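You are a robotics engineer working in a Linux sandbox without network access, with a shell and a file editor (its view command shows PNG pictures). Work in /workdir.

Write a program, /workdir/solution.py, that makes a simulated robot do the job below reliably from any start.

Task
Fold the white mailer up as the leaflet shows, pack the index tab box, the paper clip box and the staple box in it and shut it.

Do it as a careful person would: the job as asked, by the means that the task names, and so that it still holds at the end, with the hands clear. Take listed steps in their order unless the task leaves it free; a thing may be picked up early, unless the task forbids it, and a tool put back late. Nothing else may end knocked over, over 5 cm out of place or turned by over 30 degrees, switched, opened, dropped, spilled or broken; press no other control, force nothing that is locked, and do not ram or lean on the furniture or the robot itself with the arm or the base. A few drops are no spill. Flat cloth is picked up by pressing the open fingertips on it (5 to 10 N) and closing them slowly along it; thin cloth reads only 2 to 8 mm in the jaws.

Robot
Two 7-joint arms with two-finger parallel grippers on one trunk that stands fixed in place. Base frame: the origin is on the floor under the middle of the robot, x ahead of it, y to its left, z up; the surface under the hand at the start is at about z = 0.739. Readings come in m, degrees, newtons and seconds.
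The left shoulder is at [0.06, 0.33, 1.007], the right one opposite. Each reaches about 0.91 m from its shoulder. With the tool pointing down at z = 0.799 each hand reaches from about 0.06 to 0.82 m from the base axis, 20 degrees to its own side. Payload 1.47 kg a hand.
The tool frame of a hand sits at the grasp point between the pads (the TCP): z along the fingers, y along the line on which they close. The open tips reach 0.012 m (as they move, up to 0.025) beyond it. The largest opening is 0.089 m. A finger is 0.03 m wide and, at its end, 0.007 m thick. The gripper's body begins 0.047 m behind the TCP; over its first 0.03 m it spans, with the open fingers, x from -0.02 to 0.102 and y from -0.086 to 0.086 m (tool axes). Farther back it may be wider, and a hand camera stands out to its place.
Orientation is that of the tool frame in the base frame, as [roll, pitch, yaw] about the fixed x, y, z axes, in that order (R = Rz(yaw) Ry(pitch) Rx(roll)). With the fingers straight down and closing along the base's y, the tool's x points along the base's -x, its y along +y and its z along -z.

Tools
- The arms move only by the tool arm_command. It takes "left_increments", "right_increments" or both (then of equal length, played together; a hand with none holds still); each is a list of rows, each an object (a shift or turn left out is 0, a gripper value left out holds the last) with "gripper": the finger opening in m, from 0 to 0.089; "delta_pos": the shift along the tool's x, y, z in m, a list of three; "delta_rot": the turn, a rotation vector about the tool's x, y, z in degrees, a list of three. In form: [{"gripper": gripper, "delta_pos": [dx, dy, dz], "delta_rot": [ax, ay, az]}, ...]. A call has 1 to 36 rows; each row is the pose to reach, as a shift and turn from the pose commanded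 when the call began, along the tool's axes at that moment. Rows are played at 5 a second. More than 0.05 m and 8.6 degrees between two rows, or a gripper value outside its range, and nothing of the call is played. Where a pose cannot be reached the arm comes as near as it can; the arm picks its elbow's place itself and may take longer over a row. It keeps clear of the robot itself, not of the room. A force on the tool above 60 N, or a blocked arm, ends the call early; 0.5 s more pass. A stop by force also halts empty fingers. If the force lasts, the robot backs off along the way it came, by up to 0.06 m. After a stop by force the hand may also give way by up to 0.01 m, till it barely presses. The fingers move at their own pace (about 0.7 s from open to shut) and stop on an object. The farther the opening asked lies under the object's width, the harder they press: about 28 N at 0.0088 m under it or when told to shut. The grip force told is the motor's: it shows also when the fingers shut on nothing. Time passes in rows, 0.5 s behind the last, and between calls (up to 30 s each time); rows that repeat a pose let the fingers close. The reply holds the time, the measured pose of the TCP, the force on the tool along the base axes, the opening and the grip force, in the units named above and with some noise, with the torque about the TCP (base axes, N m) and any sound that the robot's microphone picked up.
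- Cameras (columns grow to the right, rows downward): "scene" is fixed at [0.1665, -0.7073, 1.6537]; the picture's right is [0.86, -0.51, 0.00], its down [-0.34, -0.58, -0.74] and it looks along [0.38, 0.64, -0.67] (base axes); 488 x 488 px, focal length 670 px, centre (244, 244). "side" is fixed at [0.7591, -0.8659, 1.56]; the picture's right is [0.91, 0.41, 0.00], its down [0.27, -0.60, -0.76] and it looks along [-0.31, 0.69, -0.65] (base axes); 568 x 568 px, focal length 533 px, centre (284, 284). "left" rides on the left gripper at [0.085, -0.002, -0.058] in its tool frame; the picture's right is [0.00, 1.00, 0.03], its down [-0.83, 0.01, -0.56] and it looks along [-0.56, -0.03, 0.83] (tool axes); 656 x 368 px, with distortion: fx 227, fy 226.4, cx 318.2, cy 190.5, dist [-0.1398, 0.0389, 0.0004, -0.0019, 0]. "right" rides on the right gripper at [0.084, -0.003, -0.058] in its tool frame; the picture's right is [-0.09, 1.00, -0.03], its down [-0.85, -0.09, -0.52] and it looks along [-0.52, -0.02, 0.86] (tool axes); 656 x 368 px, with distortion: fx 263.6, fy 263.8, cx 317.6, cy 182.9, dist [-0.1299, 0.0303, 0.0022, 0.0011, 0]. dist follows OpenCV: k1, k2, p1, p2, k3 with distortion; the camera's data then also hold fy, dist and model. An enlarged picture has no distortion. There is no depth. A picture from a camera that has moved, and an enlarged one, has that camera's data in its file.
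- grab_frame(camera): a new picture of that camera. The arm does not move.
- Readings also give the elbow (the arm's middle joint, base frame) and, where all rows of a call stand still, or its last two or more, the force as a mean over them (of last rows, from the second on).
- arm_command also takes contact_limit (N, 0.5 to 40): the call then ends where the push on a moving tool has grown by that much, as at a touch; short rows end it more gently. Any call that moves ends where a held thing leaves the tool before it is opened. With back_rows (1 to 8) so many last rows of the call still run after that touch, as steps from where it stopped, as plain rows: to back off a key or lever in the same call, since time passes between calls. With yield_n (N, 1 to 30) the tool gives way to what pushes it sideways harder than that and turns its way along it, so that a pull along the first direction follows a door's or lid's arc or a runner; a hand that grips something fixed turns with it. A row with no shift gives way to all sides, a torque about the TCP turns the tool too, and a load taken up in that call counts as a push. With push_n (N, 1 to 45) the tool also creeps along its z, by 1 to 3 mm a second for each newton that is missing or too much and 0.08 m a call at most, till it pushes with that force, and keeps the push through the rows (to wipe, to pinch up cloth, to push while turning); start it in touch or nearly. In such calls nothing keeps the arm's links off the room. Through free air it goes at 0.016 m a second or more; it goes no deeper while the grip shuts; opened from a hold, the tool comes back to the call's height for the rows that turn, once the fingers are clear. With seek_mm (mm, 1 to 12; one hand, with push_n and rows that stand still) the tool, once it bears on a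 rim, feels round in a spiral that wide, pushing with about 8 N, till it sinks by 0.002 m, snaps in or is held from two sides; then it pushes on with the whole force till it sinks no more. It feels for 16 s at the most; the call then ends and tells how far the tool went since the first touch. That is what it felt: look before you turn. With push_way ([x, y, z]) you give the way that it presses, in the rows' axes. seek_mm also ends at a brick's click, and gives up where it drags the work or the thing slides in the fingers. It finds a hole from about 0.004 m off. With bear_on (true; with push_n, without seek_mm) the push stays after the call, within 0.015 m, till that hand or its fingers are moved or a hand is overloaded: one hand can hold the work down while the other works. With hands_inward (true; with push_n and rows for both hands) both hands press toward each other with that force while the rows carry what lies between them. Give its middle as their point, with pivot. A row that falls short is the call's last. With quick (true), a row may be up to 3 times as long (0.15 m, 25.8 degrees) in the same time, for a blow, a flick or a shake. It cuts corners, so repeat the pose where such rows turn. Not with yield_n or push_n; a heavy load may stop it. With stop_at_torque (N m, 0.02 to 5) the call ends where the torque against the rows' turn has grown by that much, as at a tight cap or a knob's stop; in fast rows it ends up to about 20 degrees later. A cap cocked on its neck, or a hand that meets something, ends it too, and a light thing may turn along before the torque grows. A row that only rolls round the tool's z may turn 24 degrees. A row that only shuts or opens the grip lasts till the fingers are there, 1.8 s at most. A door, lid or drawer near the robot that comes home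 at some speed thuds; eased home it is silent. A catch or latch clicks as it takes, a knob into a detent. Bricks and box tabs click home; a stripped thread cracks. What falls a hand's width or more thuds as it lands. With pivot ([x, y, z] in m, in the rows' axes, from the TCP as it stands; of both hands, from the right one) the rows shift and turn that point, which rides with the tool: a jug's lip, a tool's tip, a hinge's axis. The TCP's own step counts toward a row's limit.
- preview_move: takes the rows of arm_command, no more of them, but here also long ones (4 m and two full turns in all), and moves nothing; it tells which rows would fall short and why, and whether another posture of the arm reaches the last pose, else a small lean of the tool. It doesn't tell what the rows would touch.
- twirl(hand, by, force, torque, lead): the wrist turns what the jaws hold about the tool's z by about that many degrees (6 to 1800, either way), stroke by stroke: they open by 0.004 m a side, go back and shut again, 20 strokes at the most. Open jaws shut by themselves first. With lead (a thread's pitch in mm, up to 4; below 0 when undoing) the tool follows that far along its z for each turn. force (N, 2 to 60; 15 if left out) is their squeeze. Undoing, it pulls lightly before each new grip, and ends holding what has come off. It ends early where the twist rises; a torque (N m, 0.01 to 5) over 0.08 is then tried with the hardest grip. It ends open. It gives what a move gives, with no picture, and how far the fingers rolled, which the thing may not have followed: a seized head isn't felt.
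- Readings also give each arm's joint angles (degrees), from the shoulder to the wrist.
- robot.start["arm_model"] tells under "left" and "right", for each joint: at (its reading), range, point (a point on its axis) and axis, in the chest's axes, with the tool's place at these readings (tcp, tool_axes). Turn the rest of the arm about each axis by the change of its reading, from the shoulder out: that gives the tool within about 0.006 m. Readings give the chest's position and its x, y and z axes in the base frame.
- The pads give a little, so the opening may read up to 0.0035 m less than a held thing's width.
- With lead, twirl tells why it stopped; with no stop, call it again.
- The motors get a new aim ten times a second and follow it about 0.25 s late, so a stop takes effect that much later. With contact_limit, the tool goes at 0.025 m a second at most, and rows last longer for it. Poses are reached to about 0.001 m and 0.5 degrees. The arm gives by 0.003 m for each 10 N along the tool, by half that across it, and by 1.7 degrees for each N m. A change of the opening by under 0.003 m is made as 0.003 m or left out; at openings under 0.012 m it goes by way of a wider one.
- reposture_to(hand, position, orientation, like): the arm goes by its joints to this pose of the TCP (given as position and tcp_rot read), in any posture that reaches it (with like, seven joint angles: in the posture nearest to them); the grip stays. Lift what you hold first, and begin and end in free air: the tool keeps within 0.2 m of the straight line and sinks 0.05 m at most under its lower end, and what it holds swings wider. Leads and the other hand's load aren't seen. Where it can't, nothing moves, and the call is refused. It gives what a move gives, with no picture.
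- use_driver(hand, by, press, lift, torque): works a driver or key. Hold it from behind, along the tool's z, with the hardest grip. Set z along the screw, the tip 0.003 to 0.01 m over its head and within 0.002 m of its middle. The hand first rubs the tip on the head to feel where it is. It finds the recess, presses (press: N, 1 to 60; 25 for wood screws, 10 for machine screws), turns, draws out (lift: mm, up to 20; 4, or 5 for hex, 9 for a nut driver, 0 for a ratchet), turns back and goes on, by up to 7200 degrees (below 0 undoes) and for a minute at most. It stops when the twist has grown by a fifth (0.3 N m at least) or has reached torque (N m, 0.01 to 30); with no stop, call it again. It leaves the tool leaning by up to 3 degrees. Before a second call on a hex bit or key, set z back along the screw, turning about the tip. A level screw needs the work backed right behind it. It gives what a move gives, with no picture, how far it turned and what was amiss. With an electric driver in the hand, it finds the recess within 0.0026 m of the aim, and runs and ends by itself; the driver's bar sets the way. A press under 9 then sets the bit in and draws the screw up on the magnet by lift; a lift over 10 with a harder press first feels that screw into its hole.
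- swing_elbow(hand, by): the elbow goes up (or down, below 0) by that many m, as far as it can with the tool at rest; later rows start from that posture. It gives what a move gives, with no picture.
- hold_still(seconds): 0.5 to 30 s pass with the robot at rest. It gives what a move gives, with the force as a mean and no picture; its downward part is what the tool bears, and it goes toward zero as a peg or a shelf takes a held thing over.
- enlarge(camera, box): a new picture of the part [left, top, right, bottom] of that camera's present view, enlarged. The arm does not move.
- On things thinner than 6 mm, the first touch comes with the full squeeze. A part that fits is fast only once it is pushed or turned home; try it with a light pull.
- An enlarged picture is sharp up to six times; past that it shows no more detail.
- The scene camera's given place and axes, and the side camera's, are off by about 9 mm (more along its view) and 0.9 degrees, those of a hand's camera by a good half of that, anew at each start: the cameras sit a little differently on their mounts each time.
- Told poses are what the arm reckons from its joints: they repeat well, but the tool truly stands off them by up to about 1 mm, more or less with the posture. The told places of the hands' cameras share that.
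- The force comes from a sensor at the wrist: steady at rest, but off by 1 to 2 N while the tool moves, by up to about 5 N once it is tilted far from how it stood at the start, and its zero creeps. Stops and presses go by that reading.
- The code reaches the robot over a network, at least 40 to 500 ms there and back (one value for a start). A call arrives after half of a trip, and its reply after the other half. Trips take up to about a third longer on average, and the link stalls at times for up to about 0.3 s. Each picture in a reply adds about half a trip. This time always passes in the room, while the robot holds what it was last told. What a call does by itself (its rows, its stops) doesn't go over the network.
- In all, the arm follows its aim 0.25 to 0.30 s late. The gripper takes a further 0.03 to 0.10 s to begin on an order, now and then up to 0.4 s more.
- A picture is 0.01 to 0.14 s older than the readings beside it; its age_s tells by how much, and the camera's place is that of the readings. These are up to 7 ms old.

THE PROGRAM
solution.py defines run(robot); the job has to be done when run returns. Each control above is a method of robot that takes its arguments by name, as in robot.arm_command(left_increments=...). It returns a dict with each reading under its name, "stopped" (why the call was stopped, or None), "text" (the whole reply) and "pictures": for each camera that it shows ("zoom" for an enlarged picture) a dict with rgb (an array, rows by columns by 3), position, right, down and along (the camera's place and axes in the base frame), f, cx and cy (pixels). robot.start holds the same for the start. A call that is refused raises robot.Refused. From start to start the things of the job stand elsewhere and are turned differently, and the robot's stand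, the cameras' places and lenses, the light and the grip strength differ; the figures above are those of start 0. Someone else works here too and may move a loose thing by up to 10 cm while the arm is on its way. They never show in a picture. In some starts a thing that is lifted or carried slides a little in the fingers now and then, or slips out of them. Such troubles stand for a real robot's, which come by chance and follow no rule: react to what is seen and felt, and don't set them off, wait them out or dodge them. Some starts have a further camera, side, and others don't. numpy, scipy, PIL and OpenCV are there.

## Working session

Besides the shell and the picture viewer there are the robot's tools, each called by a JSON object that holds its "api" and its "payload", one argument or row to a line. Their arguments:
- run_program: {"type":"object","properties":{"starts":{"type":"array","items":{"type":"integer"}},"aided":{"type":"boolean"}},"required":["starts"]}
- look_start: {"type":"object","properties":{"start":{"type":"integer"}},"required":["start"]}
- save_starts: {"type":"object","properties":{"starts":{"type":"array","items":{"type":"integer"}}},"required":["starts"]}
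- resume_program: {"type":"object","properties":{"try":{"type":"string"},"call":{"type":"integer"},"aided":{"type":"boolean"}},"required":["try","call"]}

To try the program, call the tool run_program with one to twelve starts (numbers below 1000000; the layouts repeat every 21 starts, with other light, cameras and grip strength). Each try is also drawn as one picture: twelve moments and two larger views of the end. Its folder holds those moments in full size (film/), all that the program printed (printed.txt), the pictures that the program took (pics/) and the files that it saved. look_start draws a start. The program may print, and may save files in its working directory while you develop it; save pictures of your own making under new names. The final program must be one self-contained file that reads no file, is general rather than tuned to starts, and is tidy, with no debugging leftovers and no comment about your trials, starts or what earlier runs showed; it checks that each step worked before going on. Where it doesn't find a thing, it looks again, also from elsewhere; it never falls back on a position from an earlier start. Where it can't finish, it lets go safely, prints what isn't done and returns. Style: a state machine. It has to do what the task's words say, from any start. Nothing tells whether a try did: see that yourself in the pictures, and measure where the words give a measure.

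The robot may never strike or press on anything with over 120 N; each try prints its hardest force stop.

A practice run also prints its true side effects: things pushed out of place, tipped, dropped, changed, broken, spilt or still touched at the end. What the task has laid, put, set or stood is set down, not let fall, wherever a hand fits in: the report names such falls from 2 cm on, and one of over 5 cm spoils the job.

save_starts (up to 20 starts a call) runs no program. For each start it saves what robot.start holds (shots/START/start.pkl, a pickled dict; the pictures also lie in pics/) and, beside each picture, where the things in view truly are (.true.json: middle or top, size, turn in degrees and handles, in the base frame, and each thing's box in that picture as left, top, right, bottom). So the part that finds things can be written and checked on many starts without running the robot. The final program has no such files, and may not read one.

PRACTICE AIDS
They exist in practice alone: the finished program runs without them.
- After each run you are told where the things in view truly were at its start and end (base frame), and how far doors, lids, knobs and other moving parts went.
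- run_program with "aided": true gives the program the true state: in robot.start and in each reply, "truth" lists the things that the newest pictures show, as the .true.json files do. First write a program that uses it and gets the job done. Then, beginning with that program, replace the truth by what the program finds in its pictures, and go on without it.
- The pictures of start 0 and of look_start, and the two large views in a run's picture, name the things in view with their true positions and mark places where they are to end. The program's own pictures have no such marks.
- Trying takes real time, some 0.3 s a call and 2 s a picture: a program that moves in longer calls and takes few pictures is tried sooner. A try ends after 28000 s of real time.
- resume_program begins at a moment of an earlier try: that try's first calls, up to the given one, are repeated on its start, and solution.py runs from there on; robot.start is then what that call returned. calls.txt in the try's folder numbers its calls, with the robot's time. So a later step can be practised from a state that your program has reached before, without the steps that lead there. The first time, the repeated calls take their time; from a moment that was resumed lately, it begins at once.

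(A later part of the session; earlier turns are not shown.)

```bash
cd /workdir && ls && cat dev/build.sh && dev/build.sh && wc solution.py && awk 'length>120' solution.py | wc -l && grep -c DEV solution.py
```

```text
__pycache__
bak
dev
pics
runs
shots
solution.py
src
start0
#!/bin/bash
# dev/build.sh [extra files]: concatenate the sources into solution.py (and dev/sol.py for offline tests)
cd /workdir; cat src/[a-z]_*.py > dev/sol.py; cat dev/sol.py "$@" > solution.py; python3 -m py_compile solution.py
 2034 11629 96681 solution.py
0
0
```

```bash
cd /workdir && cp -r src bak/src_134 && cp solution.py bak/solution_134.py && ls runs | tail -5
```

```text
134_start347
134_start348
135_start346
136_start346
137_start346
```

{"api": "run_program", "payload": {
  "starts": [345,346],
  "aided": true
}}

```text
start 345: the program ran to its end; ended at 864 s after 594 calls; force stops 0; side effects: none; picture: runs/138_start345/film.png
truly, at the start (base frame, m): white mailer middle [0.578, -0.143, 0.743], turned 47.0 degrees; index tab box middle [0.784, -0.352, 0.749], turned -36.0 degrees; white mailer inside top [0.575, -0.141, 0.744], turned 47.0 degrees; paper clip box middle [0.814, -0.194, 0.75], turned 1.0 degrees; staple box middle [0.688, 0.257, 0.749], turned 69.0 degrees; white mailer left front ear middle [0.562, -0.285, 0.743], turned to -0.0 degrees (shut 90.0, open 0.0); white mailer left inner wall middle [0.443, -0.287, 0.743], turned to 0.0 degrees (shut 90.0, open 0.0); white mailer left wall top middle [0.467, -0.261, 0.743], turned to 0.0 degrees (shut 90.0, open 0.0); white mailer left outer wall middle [0.492, -0.235, 0.743], turned to -0.0 degrees (shut 90.0, open 0.0); white mailer front wall middle [0.641, -0.203, 0.743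], turned to 0.0 degrees (shut 90.0, open 0.0); white mailer right lid wing middle [0.525, 0.051, 0.743], turned to 0.0 degrees (shut 90.0, open 0.0); white mailer tuck flap middle [0.394, 0.03, 0.743], turned to -0.0 degrees (shut 90.0, open 0.0); white mailer lid middle [0.453, -0.026, 0.743], turned to -0.0 degrees (shut 90.0, open 0.0); white mailer left back ear middle [0.438, -0.168, 0.743], turned to 0.0 degrees (shut 90.0, open 0.0); white mailer right back ear middle [0.594, -0.002, 0.743], turned to 0.0 degrees (shut 90.0, open 0.0); white mailer back wall middle [0.515, -0.084, 0.743], turned to -0.0 degrees (shut 90.0, open 0.0)
truly, at the end (base frame, m): white mailer middle [0.429, -0.001, 0.743], turned 89.0 degrees; index tab box middle [0.424, 0.0, 0.752], turned 179.0 degrees; white mailer inside top [0.425, -0.001, 0.744], turned 89.0 degrees; paper clip box middle [0.421, -0.001, 0.77], turned -1.0 degrees; staple box middle [0.424, -0.002, 0.787], turned -2.0 degrees; white mailer left wall top middle [0.428, -0.091, 0.807], turned to 93.9 degrees (shut 90.0, open 0.0); white mailer right wall top middle [0.43, 0.089, 0.807], turned to 92.8 degrees (shut 90.0, open 0.0); white mailer left front ear middle [0.458, -0.092, 0.774], turned to 89.5 degrees (shut 90.0, open 0.0); white mailer right front ear middle [0.461, 0.089, 0.774], turned to 89.5 degrees (shut 90.0, open 0.0); white mailer left outer wall middle [0.428, -0.095, 0.775], turned to 89.6 degrees (shut 90.0, open 0.0); white mailer right outer wall middle [0.43, 0.093, 0.775], turned to 89.6 degrees (shut 90.0, open 0.0); white mailer left inner wall middle [0.428, -0.087, 0.775], turned to 85.5 degrees (shut 90.0, open 0.0); white mailer left lid wing middle [0.427, -0.083, 0.781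], turned to 89.0 degrees (shut 90.0, open 0.0); white mailer right inner wall middle [0.43, 0.085, 0.775], turned to 86.5 degrees (shut 90.0, open 0.0); white mailer right lid wing middle [0.429, 0.081, 0.781], turned to 89.1 degrees (shut 90.0, open 0.0); white mailer left back ear middle [0.398, -0.091, 0.773], turned to 89.5 degrees (shut 90.0, open 0.0)
truly, parts that move: white mailer left front ear turns from 90 (shut) to 0 (open) degrees: -0 at the start, -7.9 to 172 on the way, 89.5 at the end; white mailer left inner wall turns from 90 (shut) to 0 (open) degrees: 0 at the start, 0 to 109.4 on the way, 85.5 at the end; white mailer left wall top turns from 90 (shut) to 0 (open) degrees: 0 at the start, 0 to 99.3 on the way, 93.9 at the end; white mailer left outer wall turns from 90 (shut) to 0 (open) degrees: -0 at the start, -0.1 to 90.5 on the way, 89.6 at the end; white mailer front wall turns from 90 (shut) to 0 (open) degrees: 0 at the start, 0 to 140.8 on the way, 89.2 at the end; white mailer right lid wing turns from 90 (shut) to 0 (open) degrees: 0 at the start, -1.4 to 96.6 on the way, 89.1 at the end; white mailer tuck flap turns from 90 (shut) to 0 (open) degrees: -0 at the start, -1.6 to 103.6 on the way, 88.2 at the end; white mailer lid turns from 90 (shut) to 0 (open) degrees: -0 at the start, -8.8 to 91.4 on the way, 91.4 at the end
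The mailer is folded, packed and shut.

start 346: the program ran to its end; ended at 1008 s after 680 calls; force stops 0; side effects: none; picture: runs/138_start346/film.png
truly, at the start (base frame, m): white mailer middle [0.519, 0.037, 0.746], turned 1.0 degrees; index tab box middle [0.798, -0.237, 0.753], turned -95.0 degrees; white mailer inside top [0.519, 0.041, 0.748], turned 1.0 degrees; paper clip box middle [0.622, 0.343, 0.754], turned 101.0 degrees; staple box middle [0.659, -0.111, 0.753], turned 19.0 degrees; white mailer left lid wing middle [0.408, 0.205, 0.746], turned to 0.0 degrees (shut 90.0, open 0.0); white mailer left back ear middle [0.403, 0.119, 0.746], turned to 0.0 degrees (shut 90.0, open 0.0); large slotted disc middle [0.4, -0.656, 0.763], turned -64.0 degrees; white mailer lid middle [0.514, 0.208, 0.746], turned to -0.0 degrees (shut 90.0, open 0.0); white mailer back wall middle [0.516, 0.123, 0.746], turned to -0.0 degrees (shut 90.0, open 0.0); peg board middle [0.551, -0.629, 0.767], turned -64.0 degrees; white mailer tuck flap middle [0.512, 0.289, 0.746], turned to -0.0 degrees (shut 90.0, open 0.0); white mailer left outer wall middle [0.393, 0.033, 0.746], turned to -0.0 degrees (shut 90.0, open 0.0); white mailer left wall top middle [0.357, 0.032, 0.746], turned to 0.0 degrees (shut 90.0, open 0.0); white mailer left inner wall middle [0.322, 0.032, 0.746], turned to 0.0 degrees (shut 90.0, open 0.0); white mailer right lid wing middle [0.62, 0.211, 0.746], turned to 0.0 degrees (shut 90.0, open 0.0)
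truly, at the end (base frame, m): white mailer middle [0.432, -0.002, 0.746], turned 90.0 degrees; index tab box middle [0.425, -0.002, 0.756], turned 179.0 degrees; white mailer inside top [0.428, -0.002, 0.748], turned 90.0 degrees; staple box middle [0.426, -0.002, 0.789], turned -1.0 degrees; white mailer left wall top middle [0.432, -0.092, 0.811], turned to 94.8 degrees (shut 90.0, open 0.0); white mailer right wall top middle [0.433, 0.088, 0.811], turned to 93.1 degrees (shut 90.0, open 0.0); white mailer left front ear middle [0.462, -0.092, 0.778], turned to 89.5 degrees (shut 90.0, open 0.0); white mailer right front ear middle [0.464, 0.088, 0.778], turned to 89.5 degrees (shut 90.0, open 0.0); white mailer left outer wall middle [0.432, -0.096, 0.779], turned to 89.6 degrees (shut 90.0, open 0.0); white mailer right outer wall middle [0.433, 0.091, 0.779], turned to 89.6 degrees (shut 90.0, open 0.0); white mailer left inner wall middle [0.432, -0.089, 0.779], turned to 85.3 degrees (shut 90.0, open 0.0); white mailer left lid wing middle [0.43, -0.085, 0.785], turned to 88.3 degrees (shut 90.0, open 0.0); white mailer right inner wall middle [0.433, 0.084, 0.779], turned to 86.3 degrees (shut 90.0, open 0.0); white mailer right lid wing middle [0.432, 0.08, 0.785], turned to 89.1 degrees (shut 90.0, open 0.0); white mailer left back ear middle [0.402, -0.092, 0.777], turned to 89.5 degrees (shut 90.0, open 0.0); white mailer lid middle [0.432, -0.002, 0.809], turned to 91.4 degrees (shut 90.0, open 0.0)
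truly, parts that move: white mailer left lid wing turns from 90 (shut) to 0 (open) degrees: 0 at the start, -0.4 to 97.3 on the way, 88.3 at the end; white mailer left back ear turns from 90 (shut) to 0 (open) degrees: 0 at the start, -14.8 to 170.8 on the way, 89.5 at the end; white mailer lid turns from 90 (shut) to 0 (open) degrees: -0 at the start, -8.4 to 91.4 on the way, 91.4 at the end; white mailer back wall turns from 90 (shut) to 0 (open) degrees: -0 at the start, -0 to 143.3 on the way, 91.2 at the end; white mailer tuck flap turns from 90 (shut) to 0 (open) degrees: -0 at the start, -1.7 to 110.6 on the way, 88.2 at the end; white mailer left outer wall turns from 90 (shut) to 0 (open) degrees: -0 at the start, -0.1 to 90.4 on the way, 89.6 at the end; white mailer left wall top turns from 90 (shut) to 0 (open) degrees: 0 at the start, 0 to 98.2 on the way, 94.8 at the end; white mailer left inner wall turns from 90 (shut) to 0 (open) degrees: 0 at the start, 0 to 107.7 on the way, 85.3 at the end
Could not lift the back wall: it has slipped off the finger.
The mailer is folded, packed and shut.
```

```bash
cd /workdir && cat src/a_base.py src/i_run.py
```

```text
"""Fold the white mailer up, pack the three small boxes in it and shut it.

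Lengths are in metres, angles in degrees, forces in newtons. The mailer frame has its origin on
the desk under the middle of the base panel, y towards the lid and z up. The work is done with
the lid towards the robot, so that the left hand serves side +1 (+x) and the right hand side -1.
"""
import re
from collections import Counter, namedtuple
from contextlib import suppress
from copy import copy
from functools import partial
from itertools import product, takewhile

import cv2
import numpy as np
from scipy.ndimage import binary_fill_holes
from scipy.spatial import ConvexHull
from scipy.spatial.transform import Rotation

X, Y, UP = np.eye(3)
SIDES = (1, -1)
Pose = namedtuple('Pose', 'p R g')      # place and axes of the TCP, finger opening


class Failure(Exception):
    """A step did not work."""


# ---------------------------------------------------------------- geometry

def sin(a):
    return np.sin(np.radians(a))


def cos(a):
    return np.cos(np.radians(a))


def bearing(v):
    return np.degrees(np.arctan2(v[1], v[0]))


def wrap(a):
    return (a + 180) % 360 - 180


def norm(v):
    return np.linalg.norm(v, axis=-1)


def unit(v):
    return np.asarray(v, float) / norm(v)[..., None]


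def rot(axis, a):
    x, y, z = axis
    K = np.array([[0, -z, y], [z, 0, -x], [-y, x, 0]])
    return np.eye(3) + sin(a) * K + (1 - cos(a)) * K @ K


def from_rotvec(v):
    return Rotation.from_rotvec(v, degrees=True).as_matrix()


def to_rotvec(R):
    return Rotation.from_matrix(R).as_rotvec(degrees=True)


def hand_axes(camera, lean=0, towards=0):
    """Fingers down, camera at one bearing, the wrist leaning towards another."""
    return rot([-sin(towards), cos(towards), 0], lean) @ rot(UP, camera) @ np.diag([1., -1, -1])


def mirror(side, R):
    """Tool axes that are given for side +1, for either side."""
    return R if side > 0 else np.diag([-1., 1, 1]) @ R @ np.diag([1., -1, 1])


# ---------------------------------------------------------------- the robot

FINGER = np.array([0.0155, 0.0055])     # half width and thickness of a fingertip
WIDEST = 0.089
FELT, HOLDS = 0.35, 1.6                 # grip forces: something is between the fingers, a small box can be lifted


def tip_length(g):
    """How far the fingertips stand beyond the TCP at this opening."""
    return np.sqrt(0.055 ** 2 - (g / 2 - 0.009) ** 2) - 0.03


def hand_blocks(g):
    """Low and high corners of boxes, in the tool frame, that cover a hand."""
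    tip, half = tip_length(g), g / 2
    blocks = [((-0.024, -0.05, -0.08), (0.024, 0.05, -0.045)), ((-0.056, -0.052, -0.3), (0.042, 0.052, -0.077))]
    for side in SIDES:
        for x, y0, y1, z0, z1 in ((0.018, half - 0.002, half + 0.014, tip - 0.04, tip + 0.002),
                                  (0.018, half - 0.008, half + 0.026, tip - 0.062, tip - 0.036),
                                  (0.018, 0, 0.054 + 0.38 * g, -0.08, tip - 0.056)):
            y0, y1 = sorted((side * y0, side * y1))
            blocks.append(((-x, y0, z0), (x, y1, z1)))
    return np.array(blocks)


class Arm:
    """An arm's model, its latest readings and the pose that it was last told."""
    STIFFNESS = np.array([1800, 1500, 900, 900, 1000, 900, 800.])

    def __init__(self, name, start):
        self.name = name
        self.model = start['arm_model'][name]
        self.chest = np.array(start['chest position'])
        self.shoulder = self.chest + self.model['point'][0]
        self.errors = np.zeros(9)       # the camera's shift and turn on its mount, and the arm's shift
        self.bearing_on = self.laden = False
        self.read(start)
        self.aim = self.pose._replace(g=min(max(self.pose.g, 0), WIDEST))
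        self.trust = 1

    def read(self, reply):
        R = Rotation.from_euler('xyz', reply[self.name + '_tcp_rot'], degrees=True).as_matrix()
        self.pose = Pose(reply[self.name + '_position'] + self.errors[6:], R, reply[self.name + '_opening'])
        self.force = np.array(reply[self.name + '_ft_force'])
        self.squeeze = reply[self.name + '_grasp_force']
        self.joints = reply[self.name + '_joint angles']

    def forget_aim(self):
        self.aim = self.pose._replace(g=self.aim.g)
        self.trust = 0

    def settle(self):
        """In free air the measured pose scatters about the commanded one."""
        self.trust = 1 if norm(self.pose.p - self.aim.p) > 0.003 else min(self.trust + 1, 4)
        turn = from_rotvec(to_rotvec(self.pose.R @ self.aim.R.T) / self.trust)
        self.aim = Pose(self.aim.p + (self.pose.p - self.aim.p) / self.trust, turn @ self.aim.R, self.aim.g)

    def pinches(self):
        return self.aim.g == 0 and self.pose.g > 0.001

    def tip(self):
        return self.pose.p + self.pose.R[:, 2] * tip_length(self.pose.g)

    def shifted(self, by, g=None):
        return Pose(self.aim.p + by, self.aim.R, self.aim.g if g is None else g)

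    def forward(self, joints):
        """The tool's place, its axes and the Jacobian."""
        R, t, points, axes = np.eye(3), self.chest, [], []
        for point, axis, at, q in zip(self.model['point'], unit(self.model['axis']), self.model['at'], joints):
            points.append(R @ point + t)
            axes.append(R @ axis)
            turn = rot(axis, q - at)
            R, t = R @ turn, t + R @ (point - turn @ point)
        p = R @ self.model['tcp'] + t
        return p, R @ np.transpose(self.model['tool_axes']), np.c_[np.cross(axes, p - points), axes].T

    def posture(self, pose):
        """Joint angles for a pose, with the elbow straight up."""
        way = bearing(pose.p - 0.25 * pose.R[:, 2] - self.shoulder)
        q = np.array([way * self.model['axis'][0][2], 15, 0, 110, 0, 60, 0])
        for _ in range(80):
            p, R, J = self.forward(q)
            J[:, 2] = 0
            miss = np.r_[pose.p - p, np.radians(to_rotvec(pose.R @ R.T))]
            step = np.degrees(J.T @ np.linalg.solve(J @ J.T + 1e-4 * np.eye(6), miss))
            q += step / max(1, abs(step).max() / 17)
        return wrap(q)

    def strain(self, pose):
        """Distance from shoulder to wrist, and the wrist's roll, that a pose calls for."""
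        x, y, z = (pose.p - 0.247 * pose.R[:, 2] - self.shoulder) @ pose.R
        return np.hypot(np.hypot(x, y) - 0.076, z), abs(bearing((x, y)))

    def reaches(self, pose):
        stretch, roll = self.strain(pose)
        return 0.13 < stretch < 0.642 and roll < 150

    def drawn_in(self, pose):
        """The pose, moved towards the shoulder at its height till it is well within reach."""
        while self.strain(pose)[0] > 0.61:
            pose = pose._replace(p=pose.p + 0.01 * unit((self.shoulder - pose.p) * (1, 1, 0)))
        return pose

    def give(self, force):
        """The shift of the aim that makes the tool press with this force."""
        J = self.forward(self.joints)[2][:3]
        return (J / self.STIFFNESS) @ J.T @ force + 0.00026 * np.asarray(force)

    def lean_and_roll(self, pose):
        """Tool axes as a lean and a bearing that never winds the camera past the shoulder."""
        axis = np.cross(-UP, pose.R[:, 2])
        lean = axis / max(norm(axis), 1e-9) * bearing((-pose.R[2, 2], norm(axis)))
        outwards = bearing(pose.p - 0.2 * pose.R[:, 2] - self.shoulder)
        return np.r_[lean[:2], outwards + wrap(bearing(from_rotvec(-lean) @ pose.R[:, 0]) - outwards)]

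    def leg(self, a, b, count):
        """So many poses on the way from a to b."""
        u, v = self.lean_and_roll(a), self.lean_and_roll(b)
        poses = []
        for t in np.arange(1, count + 1) / count:
            w = u + (v - u) * t
            poses.append(Pose(a.p + (b.p - a.p) * t, from_rotvec([w[0], w[1], 0]) @ hand_axes(w[2]), b.g))
        return poses

    def rows_for(self, a, b, step):
        count = int(norm(b.p - a.p) / step) + 1
        while True:
            poses = [a] + self.leg(a, b, count)
            turn = max(norm(to_rotvec(p.R.T @ q.R)) for p, q in zip(poses, poses[1:]))
            if turn < 8.3:
                return count
            count = max(count + 1, int(count * turn / 8.3))


class Hands:
    """Moves both arms through poses in the base frame."""

    def __init__(self, robot):
        self.robot = robot
        self.arms = {1: Arm('left', robot.start), -1: Arm('right', robot.start)}
        self.heard, self.cracked = '', False

    def __getitem__(self, side):
        return self.arms[side]

    def take(self, reply):
        for arm in self.arms.values():
            arm.read(reply)
        self.heard += reply['text'].partition('heard')[2].partition('\n')[0]
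        self.cracked |= 'crack' in self.heard
        return reply

    def play(self, ways, step=0.03, carrying=False, **limits):
        """Go through the poses of each side's way, in time with each other. True after a touch."""
        length = max(len(way) for way in ways.values())
        ways = {self[side]: list(way) + [way[-1]] * (length - len(way)) for side, way in ways.items()}
        while any(ways.values()):
            rows = {arm: [arm.aim] for arm in ways}
            for goals in zip(*ways.values()):
                count = max(arm.rows_for(rows[arm][-1], goal, step) for arm, goal in zip(ways, goals))
                for arm, goal in zip(ways, goals):
                    rows[arm] += arm.leg(rows[arm][-1], goal, count)
            idle = {arm: arm.aim for arm in self.arms.values() if arm not in rows}
            reply = self.command({arm: way[1:37] for arm, way in rows.items()}, limits)
            for arm, way in rows.items():
                arm.laden = carrying and (arm.squeeze > 2 * FELT or self.mean_squeeze(arm) > FELT)
                if carrying and not arm.laden:
                    raise Failure('the box has slipped out of the fingers')
                if 'out of reach' in reply['text'] and norm(way[:37][-1].p - arm.pose.p) > 0.02:
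                    raise Failure('a hand did not get to its place')
            done = 37
            if reply['stopped']:
                if 'left the tool' in reply['text']:
                    done = int(reply['text'].split('stopped in row ')[1].split()[0].strip(':'))
                    for arm, aim in idle.items():       # a stop takes the load off the other hand, too
                        if norm(aim.p - arm.aim.p) > 0.004:
                            self.command({arm: arm.leg(arm.aim, aim, 4)[:3]}, {})
                elif 'contact_limit' in limits:
                    return True
                else:
                    raise Failure('an arm was stopped: %s' % reply['stopped'])
            ways = {arm: way[done:] for arm, way in rows.items()}
        return False

    def command(self, rows, limits):
        increments = {}
        for arm, poses in rows.items():
            p0, R0, _ = arm.aim
            increments[arm.name + '_increments'] = [
                dict(delta_pos=((p - p0) @ R0).tolist(), delta_rot=to_rotvec(R0.T @ R).tolist(),
                     gripper=float(np.clip(g, 0, WIDEST))) for p, R, g in poses]
        reply = self.take(self.robot.arm_command(**increments, **limits))
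        for arm, poses in rows.items():
            arm.aim, arm.bearing_on = poses[-1], 'bear_on' in limits
            if 'push_n' in limits or re.search('now the measured|out of reach', reply['text']):
                arm.forget_aim()
        for arm in self.arms.values():
            if reply['stopped'] and not arm.bearing_on:
                arm.forget_aim()
        return reply

    def go(self, side, *poses, **options):
        return self.play({side: poses}, **options)

    def fly(self, ways):
        """A quick move that ends in free air."""
        self.play(ways, step=0.045)
        if any(norm(self[side].pose.p - self[side].aim.p) > 0.0025 for side in ways):
            self.play({side: [self[side].aim] for side in ways})
        for side in ways:
            self[side].settle()

    def unwind(self, side, pose):
        """Go to a pose high above the desk and take the plain posture there."""
        arm = self[side]
        try:
            self.take(self.robot.reposture_to(
                hand=arm.name, position=(pose.p - arm.errors[6:]).tolist(), like=arm.posture(pose).tolist(),
                orientation=Rotation.from_matrix(pose.R).as_euler('xyz', degrees=True).tolist()))
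            arm.forget_aim()
        except self.robot.Refused:
            pass
        self.fly({side: [pose]})

    def wait(self, seconds):
        self.take(self.robot.hold_still(seconds=seconds))

    def mean_squeeze(self, arm):
        """A single reading of a light grip is too noisy to go by."""
        readings = [arm.squeeze]
        for _ in range(3):
            self.wait(0.5)
            readings.append(arm.squeeze)
        return np.mean(readings)

    def bear_down(self, side, force):
        """Press down from where the hand is, and go on pressing."""
        arm = self[side]
        way = unit(arm.give(-UP)) @ arm.aim.R
        self.go(side, *[arm.aim] * 6, push_n=force, push_way=way.tolist(), bear_on=True)

    def lift_off(self, side, height=0.03):
        """Take the load off the hand without dragging, then raise it."""
        arm = self[side]
        unload = arm.give(arm.force)
        self.go(side, arm.shifted(unload), arm.shifted(unload + UP * height))
        arm.settle()

    def let_go(self):
        """Set down what is carried, free both hands and draw them back, last the one that pins the mailer down."""
        for side, arm in sorted(self.arms.items(), key=lambda item: item[1].force[2]):
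            with suppress(Failure, self.robot.Refused):
                if arm.laden:
                    self.go(side, arm.shifted(-UP * 0.09), step=0.003, contact_limit=4)
                unload, g = arm.give(arm.force), min(arm.pose.g + 0.025, WIDEST) if arm.pose.g > 0.002 else 0
                self.go(side, *[arm.shifted(unload)] * 3, *[arm.shifted(unload, g)] * 3,
                        arm.shifted(unload + 0.03 * UP - 0.07 * arm.aim.R[:, 2], g), step=0.012)
                arm.settle()

    def look(self, *sides):
        views = []
        for side in sides:
            name = self[side].name
            picture = self.robot.grab_frame(camera=name)['pictures'][name]
            views.append(View(picture, self[side].errors, [arm.pose for arm in self.arms.values()]))
        return views


# ---------------------------------------------------------------- the state machine

ATTEMPTS = 6
State = namedtuple('State', 'action then after_failure', defaults=[None])
STATES = {
    'find the things': State(lambda scene, hands: scene.survey(), 'make room'),
    'make room': State(make_room, 'place the blank', 'find the things'),
    'place the blank': State(place_blank, 'calibrate', 'find the things'),
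    'calibrate': State(calibrate, 'lift the front wall', 'find the things'),
    'lift the front wall': State(lift_front, 'lift the back wall', 'place the blank'),
    'lift the back wall': State(lift_back, 'fold the back wall'),
    'fold the back wall': State(fold_back, 'fold the front wall', 'lift the back wall'),
    'fold the front wall': State(fold_front, 'fold the first ears'),
    'fold the first ears': State(partial(fold_ears, side=-1), 'fold the other ears'),
    'fold the other ears': State(partial(fold_ears, side=1), 'lock the first side'),
    'lock the first side': State(fold_first_side, 'lock the other side'),
    'lock the other side': State(fold_second_side, 'place the tray'),
    'place the tray': State(place_tray, 'pack the index tab box'),
    'pack the index tab box': State(partial(pack, name='index tab box'), 'pack the paper clip box'),
    'pack the paper clip box': State(partial(pack, name='paper clip box'), 'pack the staple box'),
    'pack the staple box': State(partial(pack, name='staple box'), 'fold the wings'),
    'fold the wings': State(fold_wings, 'fold the tuck flap'),
    'fold the tuck flap': State(fold_tuck, 'tuck the flap in', 'fold the wings'),
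    'tuck the flap in': State(tuck_in, 'press the lid home', 'fold the wings'),
    'press the lid home': State(press_lid, None, 'fold the tuck flap'),
}
ORDER = list(STATES)
WHILE_OPEN = ORDER[ORDER.index('lift the front wall'):ORDER.index('fold the wings')]


def run(robot):
    hands = Hands(robot)
    scene = Scene(hands)
    state, failures, upset = 'find the things', Counter(), False
    while state:
        try:
            if upset and state != 'find the things':
                scene.find_again()
            if state in WHILE_OPEN:
                keep_order(scene, hands)
            STATES[state].action(scene, hands)
            state, upset = STATES[state].then, False
        except (Failure, robot.Refused) as trouble:
            print('Could not %s: %s.' % (state, trouble))
            hands.let_go()
            failures[state] += 1
            if failures[state] == ATTEMPTS:
                print('Not done: %s.' % ', '.join(ORDER[ORDER.index(state):]))
                return
            state, upset = STATES[state].after_failure or state, True
    print('The mailer is folded, packed and shut%s.' % (', but something was heard to crack' if hands.cracked else ''))
```

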